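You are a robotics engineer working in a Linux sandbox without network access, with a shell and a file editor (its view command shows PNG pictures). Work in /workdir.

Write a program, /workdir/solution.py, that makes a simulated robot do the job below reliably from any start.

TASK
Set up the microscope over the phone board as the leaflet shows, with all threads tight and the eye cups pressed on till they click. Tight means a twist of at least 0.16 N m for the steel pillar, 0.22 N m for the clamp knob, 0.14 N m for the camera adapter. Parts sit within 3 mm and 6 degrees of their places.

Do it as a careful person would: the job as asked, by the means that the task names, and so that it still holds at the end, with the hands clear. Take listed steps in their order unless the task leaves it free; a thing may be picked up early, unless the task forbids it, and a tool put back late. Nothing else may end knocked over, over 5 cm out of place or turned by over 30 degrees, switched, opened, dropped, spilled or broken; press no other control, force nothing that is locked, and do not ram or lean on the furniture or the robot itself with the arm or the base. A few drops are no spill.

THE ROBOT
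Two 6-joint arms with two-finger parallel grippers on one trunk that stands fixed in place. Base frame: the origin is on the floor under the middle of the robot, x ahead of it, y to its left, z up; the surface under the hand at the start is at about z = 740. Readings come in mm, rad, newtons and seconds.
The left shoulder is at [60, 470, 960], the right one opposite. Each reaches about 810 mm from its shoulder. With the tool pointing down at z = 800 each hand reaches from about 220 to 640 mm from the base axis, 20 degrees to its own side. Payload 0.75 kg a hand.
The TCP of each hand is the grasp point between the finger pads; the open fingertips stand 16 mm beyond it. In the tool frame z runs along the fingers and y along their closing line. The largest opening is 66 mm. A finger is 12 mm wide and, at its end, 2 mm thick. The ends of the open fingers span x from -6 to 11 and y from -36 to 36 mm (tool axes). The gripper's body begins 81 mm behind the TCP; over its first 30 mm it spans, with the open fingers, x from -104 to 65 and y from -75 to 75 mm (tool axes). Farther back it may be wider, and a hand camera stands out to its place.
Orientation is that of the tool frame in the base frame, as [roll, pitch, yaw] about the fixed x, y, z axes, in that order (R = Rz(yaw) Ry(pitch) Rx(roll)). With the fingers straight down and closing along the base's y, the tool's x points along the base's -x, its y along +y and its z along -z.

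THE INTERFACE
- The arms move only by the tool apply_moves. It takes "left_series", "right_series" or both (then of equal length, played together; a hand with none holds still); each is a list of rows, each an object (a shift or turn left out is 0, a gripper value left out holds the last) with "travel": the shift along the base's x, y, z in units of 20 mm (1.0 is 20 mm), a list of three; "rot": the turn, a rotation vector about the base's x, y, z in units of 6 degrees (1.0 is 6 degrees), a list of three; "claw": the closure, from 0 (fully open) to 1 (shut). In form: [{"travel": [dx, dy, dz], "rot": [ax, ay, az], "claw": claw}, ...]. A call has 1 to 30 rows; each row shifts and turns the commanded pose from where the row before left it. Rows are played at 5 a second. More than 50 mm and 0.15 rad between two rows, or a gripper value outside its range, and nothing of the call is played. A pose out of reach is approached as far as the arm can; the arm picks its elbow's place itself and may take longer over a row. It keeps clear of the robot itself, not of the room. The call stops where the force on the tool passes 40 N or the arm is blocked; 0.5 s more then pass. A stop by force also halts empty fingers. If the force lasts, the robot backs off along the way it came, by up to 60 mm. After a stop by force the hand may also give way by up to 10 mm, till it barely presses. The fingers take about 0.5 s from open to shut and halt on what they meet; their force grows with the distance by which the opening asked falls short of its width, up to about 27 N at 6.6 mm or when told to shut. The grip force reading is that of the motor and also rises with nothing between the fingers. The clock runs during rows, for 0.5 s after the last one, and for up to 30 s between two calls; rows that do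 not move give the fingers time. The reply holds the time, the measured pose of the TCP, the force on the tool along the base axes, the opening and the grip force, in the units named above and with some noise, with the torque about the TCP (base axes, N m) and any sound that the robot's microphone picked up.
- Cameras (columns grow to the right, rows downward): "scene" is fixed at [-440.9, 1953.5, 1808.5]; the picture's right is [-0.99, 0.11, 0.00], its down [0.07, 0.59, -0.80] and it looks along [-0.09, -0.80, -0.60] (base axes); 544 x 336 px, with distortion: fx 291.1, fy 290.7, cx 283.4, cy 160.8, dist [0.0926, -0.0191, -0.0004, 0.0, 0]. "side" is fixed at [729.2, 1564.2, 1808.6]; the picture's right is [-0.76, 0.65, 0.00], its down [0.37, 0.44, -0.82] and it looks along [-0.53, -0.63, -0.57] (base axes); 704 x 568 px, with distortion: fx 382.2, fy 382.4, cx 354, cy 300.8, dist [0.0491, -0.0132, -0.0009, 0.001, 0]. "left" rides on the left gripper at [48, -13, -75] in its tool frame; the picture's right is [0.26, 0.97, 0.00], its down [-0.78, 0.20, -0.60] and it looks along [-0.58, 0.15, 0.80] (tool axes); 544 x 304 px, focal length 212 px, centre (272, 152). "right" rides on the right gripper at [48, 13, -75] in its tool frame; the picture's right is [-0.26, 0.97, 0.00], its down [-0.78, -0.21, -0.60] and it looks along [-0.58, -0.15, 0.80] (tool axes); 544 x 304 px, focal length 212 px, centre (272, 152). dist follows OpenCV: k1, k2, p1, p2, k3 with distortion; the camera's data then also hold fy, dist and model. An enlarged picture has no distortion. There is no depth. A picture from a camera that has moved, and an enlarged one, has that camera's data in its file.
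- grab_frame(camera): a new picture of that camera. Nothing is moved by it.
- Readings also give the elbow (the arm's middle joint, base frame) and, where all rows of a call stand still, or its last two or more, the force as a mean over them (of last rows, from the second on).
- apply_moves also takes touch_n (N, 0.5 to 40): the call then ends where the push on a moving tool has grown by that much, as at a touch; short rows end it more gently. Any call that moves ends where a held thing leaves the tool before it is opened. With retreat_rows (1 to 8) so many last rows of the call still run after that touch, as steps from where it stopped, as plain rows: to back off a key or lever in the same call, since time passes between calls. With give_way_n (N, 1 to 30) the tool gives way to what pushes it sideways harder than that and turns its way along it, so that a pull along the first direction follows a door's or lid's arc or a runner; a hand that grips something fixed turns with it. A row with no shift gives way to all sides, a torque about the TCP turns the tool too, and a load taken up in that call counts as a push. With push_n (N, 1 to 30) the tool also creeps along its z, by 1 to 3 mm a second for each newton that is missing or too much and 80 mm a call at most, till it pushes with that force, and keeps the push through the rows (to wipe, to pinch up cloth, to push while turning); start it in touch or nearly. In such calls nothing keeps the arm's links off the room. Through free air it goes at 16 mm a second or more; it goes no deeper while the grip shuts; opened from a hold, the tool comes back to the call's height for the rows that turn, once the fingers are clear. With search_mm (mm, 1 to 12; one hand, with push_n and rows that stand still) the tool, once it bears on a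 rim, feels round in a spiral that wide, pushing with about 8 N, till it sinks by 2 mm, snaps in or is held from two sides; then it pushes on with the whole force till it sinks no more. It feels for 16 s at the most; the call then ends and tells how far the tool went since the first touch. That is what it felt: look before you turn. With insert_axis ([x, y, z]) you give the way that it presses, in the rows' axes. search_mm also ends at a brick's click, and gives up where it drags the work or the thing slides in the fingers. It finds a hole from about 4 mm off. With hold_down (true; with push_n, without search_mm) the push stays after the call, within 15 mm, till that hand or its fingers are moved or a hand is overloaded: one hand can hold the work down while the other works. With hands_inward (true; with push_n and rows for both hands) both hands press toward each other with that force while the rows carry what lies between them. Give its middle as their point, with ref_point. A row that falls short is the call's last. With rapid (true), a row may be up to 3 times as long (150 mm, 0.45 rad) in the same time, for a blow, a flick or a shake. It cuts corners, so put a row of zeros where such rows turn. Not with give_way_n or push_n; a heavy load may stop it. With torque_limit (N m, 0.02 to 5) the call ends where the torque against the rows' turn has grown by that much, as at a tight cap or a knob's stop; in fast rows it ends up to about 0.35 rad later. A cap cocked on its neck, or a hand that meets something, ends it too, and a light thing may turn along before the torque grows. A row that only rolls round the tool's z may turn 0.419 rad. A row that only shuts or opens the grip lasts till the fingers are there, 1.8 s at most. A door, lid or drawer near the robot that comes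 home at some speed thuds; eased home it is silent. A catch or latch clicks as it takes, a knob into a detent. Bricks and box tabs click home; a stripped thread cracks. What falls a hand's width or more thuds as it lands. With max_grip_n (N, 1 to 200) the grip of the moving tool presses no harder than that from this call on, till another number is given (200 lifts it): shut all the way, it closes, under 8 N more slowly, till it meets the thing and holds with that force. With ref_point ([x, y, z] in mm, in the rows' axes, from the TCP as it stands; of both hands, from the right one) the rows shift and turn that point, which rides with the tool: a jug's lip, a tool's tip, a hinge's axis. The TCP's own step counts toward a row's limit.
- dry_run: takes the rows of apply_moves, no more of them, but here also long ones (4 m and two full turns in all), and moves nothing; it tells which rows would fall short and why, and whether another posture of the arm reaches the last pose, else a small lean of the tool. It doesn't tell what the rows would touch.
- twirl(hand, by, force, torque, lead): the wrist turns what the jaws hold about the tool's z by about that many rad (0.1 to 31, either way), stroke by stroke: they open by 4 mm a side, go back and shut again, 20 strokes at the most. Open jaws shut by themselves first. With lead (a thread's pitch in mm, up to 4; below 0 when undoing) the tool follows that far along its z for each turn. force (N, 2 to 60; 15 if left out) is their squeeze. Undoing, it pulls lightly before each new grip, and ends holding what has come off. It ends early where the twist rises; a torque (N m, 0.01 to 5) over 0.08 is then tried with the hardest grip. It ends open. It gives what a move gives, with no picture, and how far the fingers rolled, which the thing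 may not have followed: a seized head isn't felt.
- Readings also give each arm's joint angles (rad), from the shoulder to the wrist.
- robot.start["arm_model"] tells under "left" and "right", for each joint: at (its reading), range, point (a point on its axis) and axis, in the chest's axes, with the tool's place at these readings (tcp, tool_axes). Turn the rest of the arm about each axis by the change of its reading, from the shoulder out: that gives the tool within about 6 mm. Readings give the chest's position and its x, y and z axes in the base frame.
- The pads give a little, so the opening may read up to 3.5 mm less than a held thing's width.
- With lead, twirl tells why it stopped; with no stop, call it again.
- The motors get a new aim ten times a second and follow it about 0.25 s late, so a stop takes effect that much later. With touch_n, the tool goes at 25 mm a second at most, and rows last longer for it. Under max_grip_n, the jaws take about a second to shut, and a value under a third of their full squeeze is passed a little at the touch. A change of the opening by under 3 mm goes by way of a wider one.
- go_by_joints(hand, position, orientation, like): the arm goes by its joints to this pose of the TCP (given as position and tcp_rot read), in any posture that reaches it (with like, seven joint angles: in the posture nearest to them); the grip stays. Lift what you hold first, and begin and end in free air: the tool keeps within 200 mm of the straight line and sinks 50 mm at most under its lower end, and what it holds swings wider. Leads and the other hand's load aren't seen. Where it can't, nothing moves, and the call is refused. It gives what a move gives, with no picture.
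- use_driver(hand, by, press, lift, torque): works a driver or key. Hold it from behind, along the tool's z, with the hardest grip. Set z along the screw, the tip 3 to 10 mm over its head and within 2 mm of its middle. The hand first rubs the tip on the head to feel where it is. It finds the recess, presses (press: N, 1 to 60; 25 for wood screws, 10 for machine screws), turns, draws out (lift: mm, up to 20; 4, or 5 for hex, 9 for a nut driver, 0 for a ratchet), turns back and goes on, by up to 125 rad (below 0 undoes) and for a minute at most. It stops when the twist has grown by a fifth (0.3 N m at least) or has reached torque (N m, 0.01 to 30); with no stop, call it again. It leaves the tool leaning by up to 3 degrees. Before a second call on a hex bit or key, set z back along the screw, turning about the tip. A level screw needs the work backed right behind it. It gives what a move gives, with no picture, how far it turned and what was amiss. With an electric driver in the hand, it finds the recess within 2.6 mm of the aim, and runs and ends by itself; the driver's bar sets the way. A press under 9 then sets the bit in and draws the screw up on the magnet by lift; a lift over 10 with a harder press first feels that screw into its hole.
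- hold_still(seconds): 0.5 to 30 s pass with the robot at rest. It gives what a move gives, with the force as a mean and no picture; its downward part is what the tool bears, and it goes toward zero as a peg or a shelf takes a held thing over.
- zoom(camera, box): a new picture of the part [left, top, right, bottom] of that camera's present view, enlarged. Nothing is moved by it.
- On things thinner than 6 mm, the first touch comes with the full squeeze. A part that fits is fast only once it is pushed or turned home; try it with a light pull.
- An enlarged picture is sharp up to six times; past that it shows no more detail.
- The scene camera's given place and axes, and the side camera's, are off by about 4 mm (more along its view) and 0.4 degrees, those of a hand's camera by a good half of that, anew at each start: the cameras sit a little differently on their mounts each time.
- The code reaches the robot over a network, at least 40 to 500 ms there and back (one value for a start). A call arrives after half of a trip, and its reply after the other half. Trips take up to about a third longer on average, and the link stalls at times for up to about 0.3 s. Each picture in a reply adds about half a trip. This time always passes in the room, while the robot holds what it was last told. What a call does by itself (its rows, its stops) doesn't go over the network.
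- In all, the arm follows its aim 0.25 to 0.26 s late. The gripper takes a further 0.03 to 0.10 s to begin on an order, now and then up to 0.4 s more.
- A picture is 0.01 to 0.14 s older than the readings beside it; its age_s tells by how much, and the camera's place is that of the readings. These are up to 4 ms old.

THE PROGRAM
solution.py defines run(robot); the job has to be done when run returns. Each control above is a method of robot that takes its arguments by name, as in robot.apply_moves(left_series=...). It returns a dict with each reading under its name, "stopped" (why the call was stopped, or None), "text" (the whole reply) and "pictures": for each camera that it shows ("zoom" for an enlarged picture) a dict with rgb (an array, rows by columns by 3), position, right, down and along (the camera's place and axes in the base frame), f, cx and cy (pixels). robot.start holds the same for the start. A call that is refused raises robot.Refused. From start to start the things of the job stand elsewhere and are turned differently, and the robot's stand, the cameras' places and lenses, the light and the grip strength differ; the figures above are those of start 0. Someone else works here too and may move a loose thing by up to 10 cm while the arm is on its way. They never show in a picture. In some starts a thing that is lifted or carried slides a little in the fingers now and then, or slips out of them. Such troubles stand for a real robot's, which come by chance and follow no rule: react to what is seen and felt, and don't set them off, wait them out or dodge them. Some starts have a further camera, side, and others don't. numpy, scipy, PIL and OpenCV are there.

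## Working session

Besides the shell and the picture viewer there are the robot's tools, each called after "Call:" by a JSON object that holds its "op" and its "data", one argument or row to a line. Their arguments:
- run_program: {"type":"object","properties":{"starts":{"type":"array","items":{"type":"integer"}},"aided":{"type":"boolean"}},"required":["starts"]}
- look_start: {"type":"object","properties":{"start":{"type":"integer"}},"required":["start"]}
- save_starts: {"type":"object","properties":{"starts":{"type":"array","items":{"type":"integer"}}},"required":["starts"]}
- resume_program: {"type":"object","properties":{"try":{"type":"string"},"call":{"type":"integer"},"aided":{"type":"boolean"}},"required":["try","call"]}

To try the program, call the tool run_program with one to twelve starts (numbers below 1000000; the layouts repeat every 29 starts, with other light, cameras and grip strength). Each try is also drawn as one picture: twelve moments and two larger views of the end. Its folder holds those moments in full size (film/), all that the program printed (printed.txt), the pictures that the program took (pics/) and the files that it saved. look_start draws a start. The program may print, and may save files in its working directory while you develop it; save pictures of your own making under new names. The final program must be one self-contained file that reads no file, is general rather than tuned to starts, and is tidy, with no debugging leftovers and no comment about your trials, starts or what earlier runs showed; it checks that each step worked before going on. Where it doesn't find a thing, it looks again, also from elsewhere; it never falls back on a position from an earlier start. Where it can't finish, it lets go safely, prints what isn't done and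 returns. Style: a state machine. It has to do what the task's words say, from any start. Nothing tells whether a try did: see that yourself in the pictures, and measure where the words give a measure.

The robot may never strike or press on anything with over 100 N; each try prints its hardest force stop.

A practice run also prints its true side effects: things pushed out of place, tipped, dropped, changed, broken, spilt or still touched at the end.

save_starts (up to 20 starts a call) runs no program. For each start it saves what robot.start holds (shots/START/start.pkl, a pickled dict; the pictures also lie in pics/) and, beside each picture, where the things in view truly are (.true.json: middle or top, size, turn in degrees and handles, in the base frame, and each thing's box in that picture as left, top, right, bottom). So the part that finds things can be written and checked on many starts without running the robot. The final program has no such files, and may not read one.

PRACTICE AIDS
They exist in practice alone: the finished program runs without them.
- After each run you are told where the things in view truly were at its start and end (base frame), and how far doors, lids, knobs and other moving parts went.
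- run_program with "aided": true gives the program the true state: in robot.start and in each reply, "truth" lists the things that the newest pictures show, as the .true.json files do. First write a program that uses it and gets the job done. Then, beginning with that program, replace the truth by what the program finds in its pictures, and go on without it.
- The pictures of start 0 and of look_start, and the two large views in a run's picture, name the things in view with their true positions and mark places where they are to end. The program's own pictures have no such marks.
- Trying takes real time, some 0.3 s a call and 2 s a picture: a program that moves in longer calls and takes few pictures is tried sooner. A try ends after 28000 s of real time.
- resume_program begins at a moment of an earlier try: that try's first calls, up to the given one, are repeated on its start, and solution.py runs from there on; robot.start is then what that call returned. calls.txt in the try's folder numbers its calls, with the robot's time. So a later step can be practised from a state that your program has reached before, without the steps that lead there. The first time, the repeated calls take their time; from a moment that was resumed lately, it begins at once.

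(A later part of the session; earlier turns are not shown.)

```bash
cd /workdir && wc -l src/* && cat src/40_arm.py
```

```text
   117 src/10_geometry.py
   251 src/20_shape.py
   158 src/25_parts.py
   383 src/30_vision.py
   264 src/40_arm.py
   143 src/50_scene.py
    82 src/55_calibration.py
   221 src/60_survey.py
   247 src/70_plan.py
   459 src/80_skills.py
   410 src/90_job.py
  2735 total


# --------------------------------------------------------------------------
# One arm: kinematics, the errors of its readings, and joint-level moves
# --------------------------------------------------------------------------

UPPER_ARM, FOREARM, HAND = np.array([59.55, 0, 300.0]), 300.0, 199.74
LOWEST = np.array([-3.0, -1.7, 0.48, -2.95, 0.14, -2.98])
HIGHEST = np.array([3.0, 1.235, 2.75, 2.95, 1.95, 2.98])
FRICTION = np.array([4.7, 12.5, 6.0, 2.0, 2.5, 1.7]) / 1000
SOFTNESS = np.array([20.0, 3.3, 3.3, 18.0, 15.0, 60.0]) / 1000
JOINT_AXES = (2, 1, 1, 2, 1, 2)
LINKS = np.array([EYE, EYE, pose(p=UPPER_ARM), shift(0, 0, FOREARM), EYE, EYE, shift(0, 0, HAND)])
LEVERS = np.array([600.0, 600.0, 450.0, 150.0, 220.0, 90.0])
CAMERA, FRAME = np.array([47.7, -12.6, -75.0]), np.array([544.0, 304.0])


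class Trouble(Exception):
    """A step did not go as planned; it may be tried again."""


class Blocked(Trouble):
    """A move was stopped on its way."""


def link_frames(q):
    """Frames of the six joints and of the tool, seen from the shoulder (q may hold many postures)."""
    steps = np.tile(LINKS, q.shape[:-1] + (1, 1, 1))
    cos, sin = np.cos(q), np.sin(q)
    for k, axis in enumerate(JOINT_AXES):
        i, j = (axis + 1) % 3, (axis + 2) % 3
        steps[..., k, i, i] = steps[..., k, j, j] = cos[..., k]
        steps[..., k, j, i], steps[..., k, i, j] = sin[..., k], -sin[..., k]
    return list(itertools.accumulate((steps[..., k, :, :] for k in range(7)), np.matmul))


def jacobian(q):
    frames = link_frames(q)
    axes = np.array([T[:3, k] for T, k in zip(frames, JOINT_AXES)])
    levers = frames[6][:3, 3] - np.array([T[:3, 3] for T in frames[:6]])
    return np.vstack([np.cross(axes, levers).T, axes.T])


def joint_solution(T):
    """Joints for one or many tool poses seen from the shoulder, with the wrist bent forward."""
    wrist = T[..., :3, 3] - HAND * T[..., :3, 2]
    x, y, z = wrist[..., 0], wrist[..., 1], wrist[..., 2]
    upper, lean = norm(UPPER_ARM), np.arctan2(UPPER_ARM[0], UPPER_ARM[2])
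    elbow = np.arccos(np.clip((x * x + y * y + z * z - upper ** 2 - FOREARM ** 2) / (2 * upper * FOREARM), -1, 1))
    q = np.zeros(T.shape[:-2] + (6,))
    q[..., 0], q[..., 2] = np.arctan2(y, x), elbow + lean
    q[..., 1] = (np.arctan2(np.hypot(x, y), z) - lean
                 - np.arctan2(FOREARM * np.sin(elbow), upper + FOREARM * np.cos(elbow)))
    M = np.swapaxes(link_frames(q)[2][..., :3, :3], -1, -2) @ T[..., :3, :3]
    q[..., 3] = np.arctan2(M[..., 1, 2], M[..., 0, 2])
    q[..., 4] = np.arccos(np.clip(M[..., 2, 2], -1, 1))
    q[..., 5] = np.arctan2(M[..., 2, 1], -M[..., 2, 0])
    return q


def leeway(q):
    """How far each posture is from the nearest joint limit or singular pose, in rad."""
    return (np.minimum(q - LOWEST, HIGHEST - q) * (1, 3, 1, 1, 1, 1)).min(-1)


def sag(q):
    """How far the arm's own weight turns each joint beyond its aim."""
    upper = np.sin(q[1] + 0.196)
    fore, hand = np.sin(q[1] + q[2]), link_frames(q)[6][:3, 2] @ (np.cos(q[0]), np.sin(q[0]), 0)
    elbow = 0.0098 * fore + 0.0012 * hand
    return np.array([0, 0.017 * upper + elbow, elbow, 0, 0.002 * hand, 0])


class Arm:
    def __init__(self, rig, name, side):
        self.rig, self.name = rig, name
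        self.shoulder = np.array([60.0, 470.0 * side, 960.0])
        self.signs = np.array([-side, 1, 1, -side, 1, -side])
        self.errors = np.zeros(15)
        self.read(rig.robot.start)
        first = rig.robot.start["pictures"][name]
        self.given_mount = pose((inv(self.read_tool) @ camera_pose(first))[:3, :3], CAMERA * (1, side, 1))
        self.given_shift = (camera_pose(first) - self.read_tool @ self.given_mount)[:3, 3]
        self.tint = Picture(first, camera_pose(first), finger_bodies(inv(self.mount()), self.opening)).table_tint()
        self.aim = self.goal = self.q
        self.trim = np.zeros(6)
        self.claw, self.held, self.parked = OPEN, None, False
        self.home = self.solve(shift(300, 430 * side, 1080) @ turn_y(np.pi))

    def read(self, reply):
        self.read_tool = pose(Rotation.from_euler("xyz", reply[self.name + "_tcp_rot"]).as_matrix(),
                              reply[self.name + "_position"])
        self.q = joint_solution(pose(p=-self.shoulder) @ self.read_tool)
        self.opening, self.grip = reply[self.name + "_grip_width"], reply[self.name + "_grip_force"]
        self.force = np.array(reply.get(self.name + "_mean force", reply[self.name + "_wrist_force"]))
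        self.moment = np.array(reply[self.name + "_moment"])

    def tool(self, q=None, errors=None):
        """The tool's true pose at these joint readings."""
        errors = self.errors if errors is None else errors
        return pose(p=self.shoulder + errors[6:9]) @ link_frames((self.q if q is None else q) + errors[:6])[6]

    def mount(self, errors=None):
        return self.given_mount @ nudge((self.errors if errors is None else errors)[9:])

    def solve(self, T):
        """Joint readings at which the tool is truly at T."""
        return wrap(joint_solution(pose(p=-self.shoulder - self.errors[6:9]) @ T) - self.errors[:6])

    def balls(self, postures, opening, load=None):
        """For each posture, balls (x, y, z, radius) that fill the hand, its load and the forearm."""
        frames = link_frames(postures + self.errors[:6])
        finger = FINGER_BALLS + (0, opening / 2, 0, 0)
        hand = [finger, finger * (1, -1, 1, 1), PALM_BALLS, np.r_[apply(self.given_mount, (0, 0, -10)), 21]]
        hand = np.vstack(hand + ([] if load is None else [load]))
        groups = [(frames[6], hand), (frames[2], FOREARM_BALLS)]
        middles = [b[:, :3] @ np.swapaxes(T[:, :3, :3], 1, 2) + T[:, None, :3, 3] for T, b in groups]
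        radii = np.r_[hand[:, 3], FOREARM_BALLS[:, 3]]
        return np.concatenate(middles, 1) + self.shoulder + self.errors[6:9], radii

    def camera(self, q=None):
        return self.tool(q) @ self.mount()

    def line(self, A, B, step=8.0):
        """Joints along the straight way from A to B, or None where there is no such way."""
        change = offset(A, B)
        count = int(max(norm(change[:3]) / step, norm(change[3:]) / 0.05)) + 2
        path = self.solve(np.array([between(A, B, t) for t in np.linspace(0, 1, count)]))
        return path if leeway(path).min() > -0.06 and abs(np.diff(path, axis=0)).max() < 0.5 else None

    @staticmethod
    def timed(path, speed):
        """One posture for each row along the path, easing in and out (speed in mm/s)."""
        dense = np.vstack([path[0]] + [np.linspace(a, b, int(abs(b - a).max() / 0.04) + 2)[1:]
                                       for a, b in zip(path, path[1:])])
        tools = link_frames(dense)[6]
        turns = Rotation.from_matrix(tools[1:, :3, :3] @ np.swapaxes(tools[:-1, :3, :3], 1, 2)).magnitude()
        rows = np.max([np.linalg.norm(np.diff(tools[:, :3, 3], axis=0), axis=1) / min(speed / 5, 38),
                       turns / min(speed / 500, 0.115), abs(np.diff(dense, axis=0)).max(1) / 0.2], axis=0) + 1e-9
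        marks = np.r_[0, np.cumsum(rows)]
        count = int(marks[-1] + 1) + (2 if marks[-1] > 1.5 else 0)
        pace = np.minimum(np.minimum(np.arange(count) + 1, count - np.arange(count)) * 0.34, 1)
        times = np.cumsum(pace) / pace.sum() * marks[-1]
        return list(np.array([np.interp(times, marks, column) for column in dense.T]).T)

    def give(self, q, force, at):
        """How far a force (N, base axes) at a point of the tool frame turns each joint."""
        lever = link_frames(q)[6][:3, :3] @ at
        return SOFTNESS * (jacobian(q).T @ np.r_[force, np.cross(lever, force)]) / 1000

    def follow(self, postures, opening=None, push=None):
        """Plays one posture a row. Each joint is aimed off by its sag and, while it has to move, by its
        friction; `push` is a force that the held part is to press with."""
        self.claw = self.claw if opening is None else opening
        load = (0, 0, 0), (0, 0, 0)
        if self.held:
            load = -self.held.weight * UP, apply(self.held.T, self.held.thing.shape.middle)
        rest, friction, aims = self.q, FRICTION * (1 + 0.055 * norm(load[0])), [self.aim]
        for q in postures:
            way = np.sign(q - rest) * (abs(q - rest) * LEVERS > 0.4)
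            rest, pressing = np.where(way, q, rest), 0
            if push is not None:
                pressing = self.give(q, push, self.held.T[:3, 3])
                way = np.where(abs(pressing) > FRICTION / 4, np.sign(pressing), way)
            aims.append(rest - sag(q) - self.give(q, *load) + friction * way + pressing + self.trim)
        rows = self.rows(link_frames(np.array(aims))[6])
        for first in range(0, len(rows), 30):
            reply = self.rig.call("apply_moves", **{self.name + "_series": rows[first:first + 30]})
            if reply["stopped"] or any("reach" in key for key in reply):
                self.goal, self.aim = self.q, self.q - sag(self.q) - self.give(self.q, *load)
                raise Blocked(f"the {self.name} arm was stopped: {reply['stopped']}")
        self.goal, self.aim = postures[-1], aims[-1]
        log_move(self, way, load, push, len(rows))  # DEV

    def rows(self, tools):
        """The rows that lead through these commanded poses."""
        rows, claw = [], float(np.clip(1 - self.claw / OPEN, 0, 1))
        for before, after in zip(tools, tools[1:]):
            travel, turn = (after - before)[:3, 3] / 20, rotvec(after[:3, :3] @ before[:3, :3].T) / (6 * DEG)
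            parts = int(max(norm(travel) / 2.4, norm(turn) / 1.38)) + 1
            rows += parts * [{"travel": (travel / parts).tolist(), "rot": (turn / parts).tolist(), "claw": claw}]
        return rows

    def fingers(self, *openings):
        """Works the fingers while the arm stays where it is."""
        for opening in openings:
            self.follow([self.q], opening)

    def travel(self, corners, speed=190.0, **options):
        corners, self.trim = [self.goal] + list(corners), np.zeros(6)
        self.follow([q for pair in zip(corners, corners[1:]) for q in self.timed(pair, speed)], **options)

    def slide(self, T, speed=60.0, **options):
        path = self.line(self.tool(self.goal), T)
        if path is None:
            raise Trouble(f"the {self.name} arm cannot go straight on")
        self.follow(self.timed(path, speed), **options)

    def settle(self, miss, limit, tries=4):
        """Aims at the goal again, in free air, till miss(tool) is under the limit."""
        for _ in range(tries):
            if miss(self.tool()) < limit:
                break
            self.correct(0.25)
            self.follow([self.goal])

    def correct(self, share):
        self.trim = np.clip(self.trim + share * (self.goal - self.q), -0.008, 0.008)

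    def sync(self):
        """Rows are relative, so the robot's command drifts off the aim; its own joint move brings it back."""
        T = pose(p=self.shoulder) @ link_frames(self.aim)[6]
        with contextlib.suppress(Trouble):
            self.rig.call("go_by_joints", hand=self.name, position=T[:3, 3].tolist(),
                          orientation=Rotation.from_matrix(T[:3, :3]).as_euler("xyz").tolist(),
                          like=np.insert(self.aim * self.signs, 2, 0).tolist())
        log_move(self, None, None, None, 0)  # DEV

    def snap(self, points=None, box=None):
        """A picture of this hand's camera, enlarged round the given points or to a box of pixels."""
        if points is not None:
            local = apply(inv(self.camera()), points)
            pixels = self.rig.lens * local[:, :2] / np.maximum(local[:, 2:], 10) + FRAME / 2
            low, high = np.clip(pixels.min(0), 0, FRAME), np.clip(pixels.max(0), 0, FRAME)
            half = FRAME / 2 * np.clip(((high - low) / FRAME).max(), 0.2, 1)
            middle = np.clip((low + high) / 2, half, FRAME - half)
            box = np.r_[middle - half, middle + half].tolist()
        if box is None:
            data = self.rig.call("grab_frame", camera=self.name)["pictures"][self.name]
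        else:
            data = self.rig.call("zoom", camera=self.name, box=box)["pictures"]["zoom"]
        q = joint_solution(pose(p=-self.shoulder - self.given_shift) @ camera_pose(data) @ inv(self.given_mount))
        picture = Picture(data, self.camera(q), finger_bodies(inv(self.mount()), self.opening), self.tint)
        picture.q, picture.tool = q, self.tool(q)
        return picture


def camera_pose(data):
    u, _, v = np.linalg.svd(np.array([data["right"], data["down"], data["along"]], float).T)
    return pose(u @ v, data["position"])


class Rig:
    """The robot with its two arms and its latest readings."""

    def __init__(self, robot):
        self.robot, self.lens, self.clicks = robot, robot.start["pictures"]["right"]["f"], 0
        self.right, self.left = Arm(self, "right", -1), Arm(self, "left", 1)
        self.arms = [self.right, self.left]

    def blank(self, T, blockers, rows=304):
        """A picture without content, for telling what a hand's camera would show."""
        return Picture({"rgb": np.zeros((rows, 544, 3), np.uint8), "f": self.lens, "cx": 272, "cy": 152}, T, blockers)

    def call(self, tool, **arguments):
        try:
            reply = getattr(self.robot, tool)(**arguments)
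        except self.robot.Refused as reason:
            raise Trouble(f"{tool} was refused: {reason}") from None
        for arm in self.arms:
            if arm.name + "_position" in reply:
                arm.read(reply)
        self.clicks += "snap" in reply["text"] or "click" in reply["text"]
        return reply
```

```bash
cd /workdir && cat src/80_skills.py
```

```text
# --------------------------------------------------------------------------
# Skills: looking, taking, fitting, screwing
# --------------------------------------------------------------------------

class Lost(Trouble):
    """A thing is not where it was thought to be."""


class Grip:
    """A part between the fingers, at the pose T in the tool frame."""

    def __init__(self, thing, hold, T):
        self.thing, self.hold, self.T, self.weight = thing, hold, T, WEIGHTS.get(thing.name, 0.3)

    def balls(self):
        patches = self.thing.shape.patches[::3]
        return np.c_[apply(self.T, patches[:, :3] - 2 * patches[:, 3:6]), np.full(len(patches), 3.0)]


class Eyes:
    """Measures poses with a hand's camera. They come out in that arm's own reckoning,
    so what is left of its calibration errors cancels."""

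    ENOUGH = 10

    def __init__(self, scene):
        self.scene = scene

    def on_table(self, arm, thing):
        picture = arm.snap(thing.corners(14))
        seen = Thing(thing.name, thing.T)
        fit = Fit([picture], [seen], [looseness(seen, 3.5, 5.0)], [t for t in self.scene.things if t is not thing])
        fit.run()
        note("table", thing.name, fit.share(seen), offset(thing.T, seen.T) * D6, fit=fit)  # DEV
        if fit.share(seen) < 0.5:
            raise Lost(f"the {thing.name} is not where it was")
        thing.T = seen.T
        return thing.T

    def in_hand(self, arm, picture):
        """Measures how the part sits between the fingers, where it may have slid or swung."""
        grip, best = arm.held, (0.0, None)
        others = [t for t in self.scene.things if t is not grip.thing]
        for slack, swing in ((1, 0), (3, 0), (3, 18), (3, -18), (3, 40), (3, -40), (3, 65), (3, -65)):
            pad = picture.tool @ grip.hold.pad
            seen = Body(grip.thing.shape, pad @ turn_y(swing * DEG) @ inv(grip.hold.pad) @ grip.T)
            cov = np.diag((np.array([1.5 * slack, 0.4, 1.5 * slack, DEG, 3 * DEG * slack, 1.2 * DEG]) ** 2))
            fit = Fit([picture], [seen], [Unknown(pad, cov, [seen])], others)
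            fit.run()
            T = unspun(grip.thing, inv(picture.tool) @ seen.T, grip.T)
            note("hand", grip.thing.name, slack, swing, fit.share(seen), offset(grip.T, T) * D6, "open", arm.opening, fit=fit)  # DEV
            if fit.share(seen) > best[0] + 0.04:
                best = fit.share(seen), T
            if best[0] > (0.68 if slack == 1 else 0.56):
                break
        if best[0] < 0.45:
            raise Trouble(f"the {grip.thing.name} is not seen in the hand")
        grip.T = best[1]

    def on_stand(self, arm, picture, thing, play, certain=False, swing=0.0):
        """Fits the picture to the stand, with each part within its play and the swivels within `swing`
        degrees more, and lets the stand follow what was seen. Returns one thing's pose for this arm and
        its pose on its host. Too little showing of it or, where it is `certain` to be there, of the
        whole stand, counts as a loss."""
        camera, scene = picture.T, self.scene
        stand = {t: Body(t.shape, t.T) for t in scene.stand()}
        others = [stand.get(t, t) for t in scene.things if not (arm.held and t is arm.held.thing)]
        picture.blockers = self.blockers(arm)
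        about, movers = pose(p=picture.tool[:3, 3]), {}
        for mover in [t for t in stand if t is thing or t.name in PLAY]:
            riders = [stand[t] for t in stand if mover in t.chain()]
            if mover is thing or sum(picture.outline(rider, others)[3].sum() for rider in riders) > 3:
                turns = swing * (1 + SWIVELS.index(mover.name)) if mover.name in SWIVELS else 0
                cov = (play if mover is thing else PLAY[mover.name]) + spread(0, 0, 0, turns)
                movers[mover] = Unknown(mover.T, cov, riders)
                for host in set(mover.chain()[1:]) & set(movers):
                    movers[host].children.append(movers[mover])
        unknowns = [Unknown(about, spread(1.5, 1.2, 0.3, 0.5), [picture])] + list(movers.values())
        if thing is scene.base and play[0, 0] > 4:
            unknowns.append(unknowns.pop(0))
        fit, seen = Fit([picture], list(stand.values()), unknowns, others), stand[thing]
        if play[0, 0] > 50:
            fit.glance(0)
        fit.run()
        T, change = unspun(thing, seen.T, movers[thing].start), camera @ inv(picture.T)
        note("stand", thing.name, fit.share(seen), fit.share(*stand.values()), "of %.0f" % fit.support.get(id(seen), (0, 0))[1], "arm", offset(thing.T, change @ thing.T) * D6, "play", offset(movers[thing].start, T) * D6, "swivel", np.array([offset(u.start, u.T)[5] / DEG for t, u in movers.items() if t.name in SWIVELS]), fit=fit)  # DEV
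        picture.T = camera
        if (fit.share(*stand.values()) if certain else fit.share(seen)) < 0.45:
            raise Lost(f"the {thing.name} is not where it was")
        for mover, unknown in movers.items():
            if mover is scene.base or mover.name in PLAY:
                scene.follow(mover, offset(unknown.start, unknown.T))
        scene.slide(change, about[:3, 3], 0.7)
        return change @ T, thing.host and inv(stand[thing.host].T) @ T

    def track(self, arm, picture, thing):
        """The pose of a part of the stand for this arm."""
        play = PLAY.get(thing.name, spread(0.3, 0.3, 0.15, 0.05))
        if self.sight(arm, picture.q, *self.scene.stand()) < self.ENOUGH:
            return thing.T
        try:
            return self.on_stand(arm, picture, thing, play, True)[0]
        except Lost:
            return self.on_stand(arm, picture, thing, play, True, 4.0)[0]

    @staticmethod
    def blockers(arm):
        """What rides with the hand's camera, in its axes."""
        back = inv(arm.mount())
        load = [Body(arm.held.thing.shape, back @ arm.held.T, 0.8)] if arm.held else []
        return finger_bodies(back, arm.opening) + load

    def sight(self, arm, q, *things):
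        """How much of the things' edges the hand's camera would show at this posture."""
        others = [t for t in self.scene.things if not (arm.held and t is arm.held.thing)]
        picture = arm.rig.blank(arm.camera(q), self.blockers(arm))
        return sum(picture.outline(thing, others)[3].sum() for thing in things)

    def view(self, arm, things, near, far, margin):
        """A picture of the things from a nearby spot that shows much of each."""
        corners = np.vstack([thing.corners(margin) for thing in things])
        postures = self.scene.viewpoints(arm, corners.mean(0), near, far, arm.opening, 58 * DEG)
        postures = sorted(postures, key=lambda q: norm((q - arm.goal) * LEVERS))[:48:4]
        if not postures:
            raise Lost(f"the {arm.name} arm has nowhere to look at the {things[0].name} from")
        self.scene.go(arm, max(postures, key=lambda q: np.prod([1 + self.sight(arm, q, t) for t in things])))
        return arm.snap(corners)

    def find_stand(self, arm):
        """Measures the whole stand anew, since twisting and pressing shift the base and turn the swivels."""
        base = self.scene.base
        chief = [base] + [t for t in self.scene.stand() if t.name in SWIVELS]
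        for reach in (4.0, 4.0, 15.0, 30.0):
            with contextlib.suppress(Lost):
                picture = self.view(arm, chief, 220, 320, 2 * reach)
                self.on_stand(arm, picture, base, spread(reach, 0.3, 0.1, reach / 2), swing=4.0)
                return self.on_stand(arm, picture, base, spread(1, 0.3, 0.1, 0.5))
        raise Trouble("the base is not where it was")


def unspun(thing, T, like):
    """A round thing's turn about its axis cannot be seen, so it keeps the one it had."""
    return T @ turn_z(-offset(like, T)[5]) if thing.name in ROUND else T


class Hands:
    def __init__(self, scene):
        self.scene, self.eyes = scene, Eyes(scene)

    @staticmethod
    def reach(arm, T, limit=0.7, speed=60.0, **options):
        """Goes straight to a tool pose and settles there."""
        def miss(tool):
            change = offset(T, tool)
            return norm(change[:3]) + 40 * norm(change[3:])
        arm.slide(T, speed, **options)
        if miss(arm.tool()) > 10:
            raise Blocked(f"something is in the {arm.name} hand's way")
        arm.settle(miss, limit)

    @staticmethod
    def holds(arm, width):
        return width - 5 < arm.opening < width + 2.5

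    def close(self, arm, width):
        arm.fingers(width + 2, 0)
        note("close", arm.opening, width, arm.grip)  # DEV
        if not self.holds(arm, width):
            raise Lost("the fingers did not close on the part")

    def locate(self, arm, thing):
        if not thing.host:
            return self.eyes.on_table(arm, thing)
        return self.eyes.on_stand(arm, arm.snap(thing.corners(20)), thing, spread(1, 2, 1.5, 2))[0]

    def seize(self, leg):
        """Closes the hand on the part where it is, and returns that pose."""
        arm, thing, grasp = leg.arm, leg.thing, leg.pick @ leg.hold.T
        self.scene.go(arm, arm.solve(thing.T @ grasp @ shift(0, 0, -BACK)), leg.hold.opening)
        T = self.locate(arm, thing)
        gap = self.scene.gaps(*arm.balls(arm.solve(T @ grasp)[None], leg.hold.opening), [])[0, 0]
        tool = shift(0, 0, np.clip(0.3 - gap, 0, 3)) @ T @ grasp
        self.reach(arm, tool @ shift(0, 0, -BACK / 2), 4.0)
        if gap < 5:
            self.reach(arm, tool @ shift(0, 0, -7), 2.5, 40)
        self.reach(arm, tool, 1.1, 14 if gap < 5 else 40)
        self.close(arm, leg.hold.width)
        held = inv(arm.tool()) @ T @ leg.pick
        held[1, 3] -= (held @ leg.hold.T @ leg.hold.pad)[1, 3]
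        arm.held = Grip(thing, leg.hold, held)
        return T

    def take(self, leg):
        arm, thing = leg.arm, leg.thing
        self.seize(leg)
        self.scene.mount(thing, None, None)
        thing.turned, thing.twists = 0.0, []
        arm.slide(leg.source.lifted(leg.source.rise + 25) @ arm.tool(arm.goal), 45)
        note("lifted lag", (arm.goal - arm.q) * 1000, arm.force)  # DEV
        self.look_at_load(arm, arm.snap(Body(thing.shape, arm.tool() @ arm.held.T).corners(6)))

    def look_at_load(self, arm, picture):
        if not self.holds(arm, arm.held.hold.width):
            raise Lost(f"the {arm.held.thing.name} slipped out")
        self.eyes.in_hand(arm, picture)

    def look(self, leg):
        """Measures the held part and its place in one picture."""
        arm, place = leg.arm, leg.target
        mouth = apply(place.T, list(itertools.product((-32, 32), (-32, 32), (place.rise - 22, place.rise))))
        picture = arm.snap(np.vstack([mouth, Body(leg.thing.shape, arm.tool() @ arm.held.T).corners(5)]))
        self.look_at_load(arm, picture)
        if place.host:
            leg.goal = self.eyes.track(arm, picture, place.host) @ place.seat @ leg.put

    def hover(self, leg):
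        """Brings the part over its place, by way of a spot from which the camera sees that place."""
        arm, place = leg.arm, leg.target
        leg.goal = place.T @ leg.put
        above = place.lifted(place.rise + 16) @ leg.goal @ inv(arm.held.T)
        back = unit((arm.mount()[:3, 2] @ above[:3, :3].T) * (-1, -1, 0))
        spots = arm.solve(np.array([pose(p=d * (apply(turn_z(a * DEG), back) + 0.2 * UP)) @ above for d, a in (
            (0, 0), (30, 0), (45, 70), (45, -70), (60, 0), (80, 70), (80, -70), (125, 80), (125, -80))]))
        usable = (leeway(spots) > 0.1) & (self.scene.room(arm, spots) > 6)
        sights = np.array([self.eyes.sight(arm, q, place.host) if place.host else 0 for q in spots]) * usable
        spot = np.argmax(sights >= min(0.6 * sights.max(), 40))
        note("sights", sights)  # DEV
        if place.host and sights[spot] < self.eyes.ENOUGH:
            spot = 0
            self.eyes.find_stand(arm)
        self.scene.go(arm, spots[spot])
        self.look(leg)
        way = arm.solve(np.array([leg.tool(height) for height in (place.rise + 16, place.rise, 0)]))
        gaps = self.scene.gaps(*arm.balls(way, leg.hold.width + 2), self.scene.obstacles(leg.thing))
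        if leeway(way).min() < -0.03 or gaps.min() < -3.5:
            leg.tries += 2
            raise Trouble(f"the {leg.thing.name} sits badly in the hand")
        if spot:
            self.scene.go(arm, way[0])

    def lower(self, leg):
        """Sets the part down on the table."""
        arm = leg.arm
        self.reach(arm, shift(0, 0, 4) @ leg.tool(0), 2.5)
        arm.slide(shift(0, 0, -2) @ leg.tool(0), 12)

    def insert(self, leg):
        """Feels the part into its place. Where it bears on the rim, it is lifted and tried a little aside."""
        arm, place = leg.arm, leg.target
        for k in range(12):
            side = 0.65 * np.sqrt(max(k - 1, 0)) * np.array([np.cos(2.4 * k), np.sin(2.4 * k)]) * (not place.shallow)
            leg.goal = leg.goal @ shift(*side, 0)
            self.descend(leg)
            note("try", k, side, leg.foot())  # DEV
            if self.lay(leg) if place.shallow else self.feed(leg, 6 + 4 * (k > 5)):
                return
            arm.slide(leg.tool(place.rise + 13), 35)
            arm.sync()
            self.look(leg)
        raise Trouble(f"the {leg.thing.name} does not go in")

    @staticmethod
    def descend(leg):
        """Comes down to just over the rim in steps, each of which takes out some of the last one's miss."""
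        for height in (8, 4.5, 2, 5, 2, 5, 2):
            leg.arm.slide(leg.tool(leg.target.rise + height), 30)
            leg.arm.correct(0.4)
            if height < 3 and norm(leg.foot()[:2]) < 1.2:
                break

    def lay(self, leg):
        """Lowers a flat part between its rims, and sees whether it got there."""
        leg.arm.slide(leg.tool(-2), 10)
        self.look(leg)
        foot = leg.foot()
        note("  lay", foot, leg.arm.force)  # DEV
        return abs(foot[:2]).max() < 0.55 + 0.2 * leg.target.rise and foot[2] < 0.4 + leg.target.rise / 2

    def feed(self, leg, most):
        """Moves the part down its axis, giving way to the sides. Where it is held up, the hand pushes
        harder, on the rim with a little over `most` newtons; tells whether the part got home."""
        arm, place, force = leg.arm, leg.target, 0.0
        height, bottom, deep = place.rise, place.catch, place.rise - 5
        for _ in range(16):
            step = 16 if height < deep else 2
            try:
                arm.slide(leg.tool(max(height - step, bottom - 1)), 8 + step,
                          push=-force * leg.goal[:3, 2] if force else None)
            except Blocked:
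                force += 3.5
            before, height = height, leg.foot()[2]
            note("  feed", force, leg.foot(), offset(leg.goal, arm.tool() @ arm.held.T)[3:] / DEG, arm.force, arm.opening)  # DEV
            if not self.holds(arm, leg.hold.width):
                raise Lost(f"the {leg.thing.name} slipped out")
            sinks = height < before - 0.4 * min(step, 3)
            if (force and sinks) or height < deep:
                leg.comply()
            if sinks:
                force = min(force, 3.5)
            elif force > 3 and height < bottom + min(2.5, 0.5 + (place.rise - bottom) / 3):
                return True
            elif force > (10 if height < deep else most):
                return False
            else:
                force += 3.5
        return False

    def press(self, leg, heard):
        """Presses the part on, harder each time, till the robot has heard more clicks than before."""
        for force in (5, 9, 13):
            if leg.arm.rig.clicks > heard:
                break
            leg.arm.slide(leg.tool(0), 12, push=-force * leg.goal[:3, 2])
            note("press", force, leg.foot(), leg.arm.force, leg.arm.rig.clicks)  # DEV
        return leg.arm.rig.clicks > heard

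    def align(self, leg):
        """Grips the head and moves it, with the focus arm, to where it belongs over the base."""
        arm, head, force = leg.arm, leg.thing, 0.0
        correction = inv(head.T) @ leg.target.T
        leg.goal = self.seize(leg) @ correction
        arm.held.weight = 0.0
        for _ in range(14):
            arm.slide(leg.tool(0), 20, push=force * leg.goal[:3, 1])
            miss = leg.foot()[1]
            note("  align", force, leg.foot(), offset(leg.goal, arm.tool() @ arm.held.T)[3:] / DEG, arm.force)  # DEV
            if abs(miss) < 0.4:
                break
            force = np.clip(force * (force * miss < 0) - np.clip(0.7 * miss, -1.5, 1.5), -8, 8)
        self.let_go(leg)

    def let_go(self, leg):
        """Eases off, opens and draws back."""
        arm, grip = leg.arm, leg.arm.held
        here = arm.tool()
        grip.thing.T, arm.held = here @ grip.T, None
        arm.fingers(grip.hold.opening)
        arm.slide(here @ shift(0, 0, -BACK), 50)

    def withdraw(self, leg):
        """Draws a carried part out of its place, or the open hand off the part."""
        arm = leg.arm
        if self.carries(leg):
            foot = leg.foot()
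            if norm(foot[:2]) < 15 and foot[2] < leg.target.rise + 14:
                arm.slide(leg.tool(leg.target.rise + 16, foot[:2]), 35)
            return
        if arm.held and not leg.thing.host:
            leg.thing.T = arm.tool() @ arm.held.T
        arm.held = None
        arm.fingers(leg.hold.opening)
        if leg.thing.shape.distance(apply(inv(leg.thing.T) @ arm.tool(), [TIP * UP]))[0] < 12:
            with contextlib.suppress(Trouble):
                arm.slide(arm.tool() @ shift(0, 0, -BACK), 50)

    def carries(self, leg):
        return bool(leg.arm.held) and not leg.thing.host and self.holds(leg.arm, leg.hold.width)


class Screwing:
    """Turns a part in by swinging the whole hand round its axis, stroke by stroke. The joints'
    friction shows in the twist that is read, so the twist counts from what the free turns gave."""

    PIECE, PROBE = 33 * DEG, 11 * DEG

    def __init__(self, hands, leg):
        self.hands, self.leg, self.arm, self.scene = hands, leg, leg.arm, hands.scene
        self.thing, self.lead = leg.thing, leg.target.pitch / (2 * np.pi)
        self.mount()
        on, back = swings(self.scene, self.arm, leg.thing, leg.hold, leg.goal, leg.target.catch)
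        self.low, self.high = -min(on[0], 170 * DEG), min(back[0], 170 * DEG)
        note("sweep", self.low / DEG, self.high / DEG)  # DEV
        if self.high - self.low < 30 * DEG:
            raise Trouble(f"there is no room to turn the {leg.thing.name}")

    def mount(self):
        self.scene.mount(self.thing, self.leg.target.host, self.leg.target.seat @ shift(0, 0, self.height))

    def grasp(self, angle, height):
        return self.leg.goal @ shift(0, 0, height) @ turn_z(angle) @ self.leg.hold.T

    @property
    def angle(self):
        return heading(inv(self.leg.goal) @ self.arm.tool() @ inv(self.leg.hold.T))

    @property
    def height(self):
        return max(self.leg.target.catch - self.lead * self.thing.turned, 0)

    def rise(self, k):
        """By how much the k-th twist from the end exceeds that of the free turns near its angle."""
        if len(self.thing.twists) < 9:
            return 0.0
        angles, twists = np.array(self.thing.twists).T
        near = np.argsort(abs(angles[:-3] - angles[-k]))[:max(6, len(twists) // 3)]
        return twists[-k] - np.median(twists[near])

    def homeward(self):
        """A small shift against the swing of the focus arm, if the thread rides on that."""
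        for host in self.leg.target.host.chain():
            if host.name == "focus arm":
                return host.T[:3, 1] * np.clip(45 * heading(host.seat), -2, 2)
        return np.zeros(3)

    def tight(self):
        """Whether the twist is well over the one asked for, or has been over it for long."""
        rises = np.array([self.rise(k) for k in range(1, 7)]) / self.leg.target.twist
        return rises[:3].min() > 0.6 and (rises[:3].mean() > 1.35 or rises.mean() > 1.15)

    def stroke(self):
        """One swing in pieces, short ones where the twist rises; tells whether the part is tight."""
        arm, leg = self.arm, self.leg
        start, first, done = inv(leg.goal) @ arm.tool(), self.angle, 0.0
        way = inv(leg.goal)[:3, :3] @ self.homeward()
        while first - done > self.low + 3 * DEG:
            left = first - done - self.low
            piece = left / np.ceil(left / (self.PROBE if self.rise(1) > 0.55 * leg.target.twist else self.PIECE))
            path = arm.solve(np.array([leg.goal @ pose(p=way * min(a, 1) - self.lead * a * UP) @ turn_z(-a) @ start
                                       for a in done + np.linspace(0, piece, 10)]))
            arm.follow(arm.timed(path, 150), push=-2.5 * UP)
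            done, self.thing.turned = done + piece, self.thing.turned + piece
            lever = (arm.tool() - leg.goal)[:3, 3] / 1000
            self.thing.twists.append((first - done, arm.moment[2] + np.cross(lever, arm.force)[2]))
            note("  piece %.0f at %.0f twist %.2f rise %.2f" % (self.thing.turned / DEG, (first - done) / DEG, self.thing.twists[-1][1], self.rise(1)), (arm.tool() - arm.tool(arm.goal))[:3, 3], arm.opening)  # DEV
            if self.tight():
                return True
            if not self.hands.holds(arm, leg.hold.width):
                break
        return False

    def regrip(self):
        """Lets go, swings back, finds the axis again and closes on it."""
        arm, leg, thing = self.arm, self.leg, self.leg.thing
        arm.held = None
        self.mount()
        arm.fingers(leg.hold.width + 14)
        path = arm.solve(np.array([self.grasp(a, self.height) for a in np.linspace(self.angle, self.high, 30)]))
        arm.follow(arm.timed(path, 230))
        with contextlib.suppress(Lost):
            own, seat = self.hands.eyes.on_stand(arm, arm.snap(thing.corners(25)), thing, spread(0.3, 1.2, 0.1, 0.01),
                                                 swing=1.5)
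            note("height", self.height, (inv(leg.target.seat) @ seat)[2, 3], truth(thing.name))  # DEV
            leg.goal = leg.goal @ shift(*apply(inv(leg.goal) @ own, leg.hold.point)[:2], 0)
        self.hands.reach(arm, self.grasp(self.high, self.height), 2.0)
        self.hands.close(arm, leg.hold.width)
        point = apply(leg.goal, leg.hold.point + self.height * UP)
        leg.goal = pose(p=-apply(inv(arm.tool()), point)[1] * arm.tool()[:3, 1] * (1, 1, 0)) @ leg.goal
        arm.held = Grip(thing, leg.hold, inv(arm.tool()) @ leg.goal @ shift(0, 0, self.height))
        arm.held.weight = 0.0

    def run(self):
        most = max(self.leg.target.catch / self.lead, self.thing.turned - 2 * np.pi) + 4 * np.pi
        self.arm.held.weight *= 0.5
        while not self.stroke():
            if self.thing.turned > most:
                raise Trouble(f"the {self.leg.thing.name} does not get tight")
            self.regrip()
```

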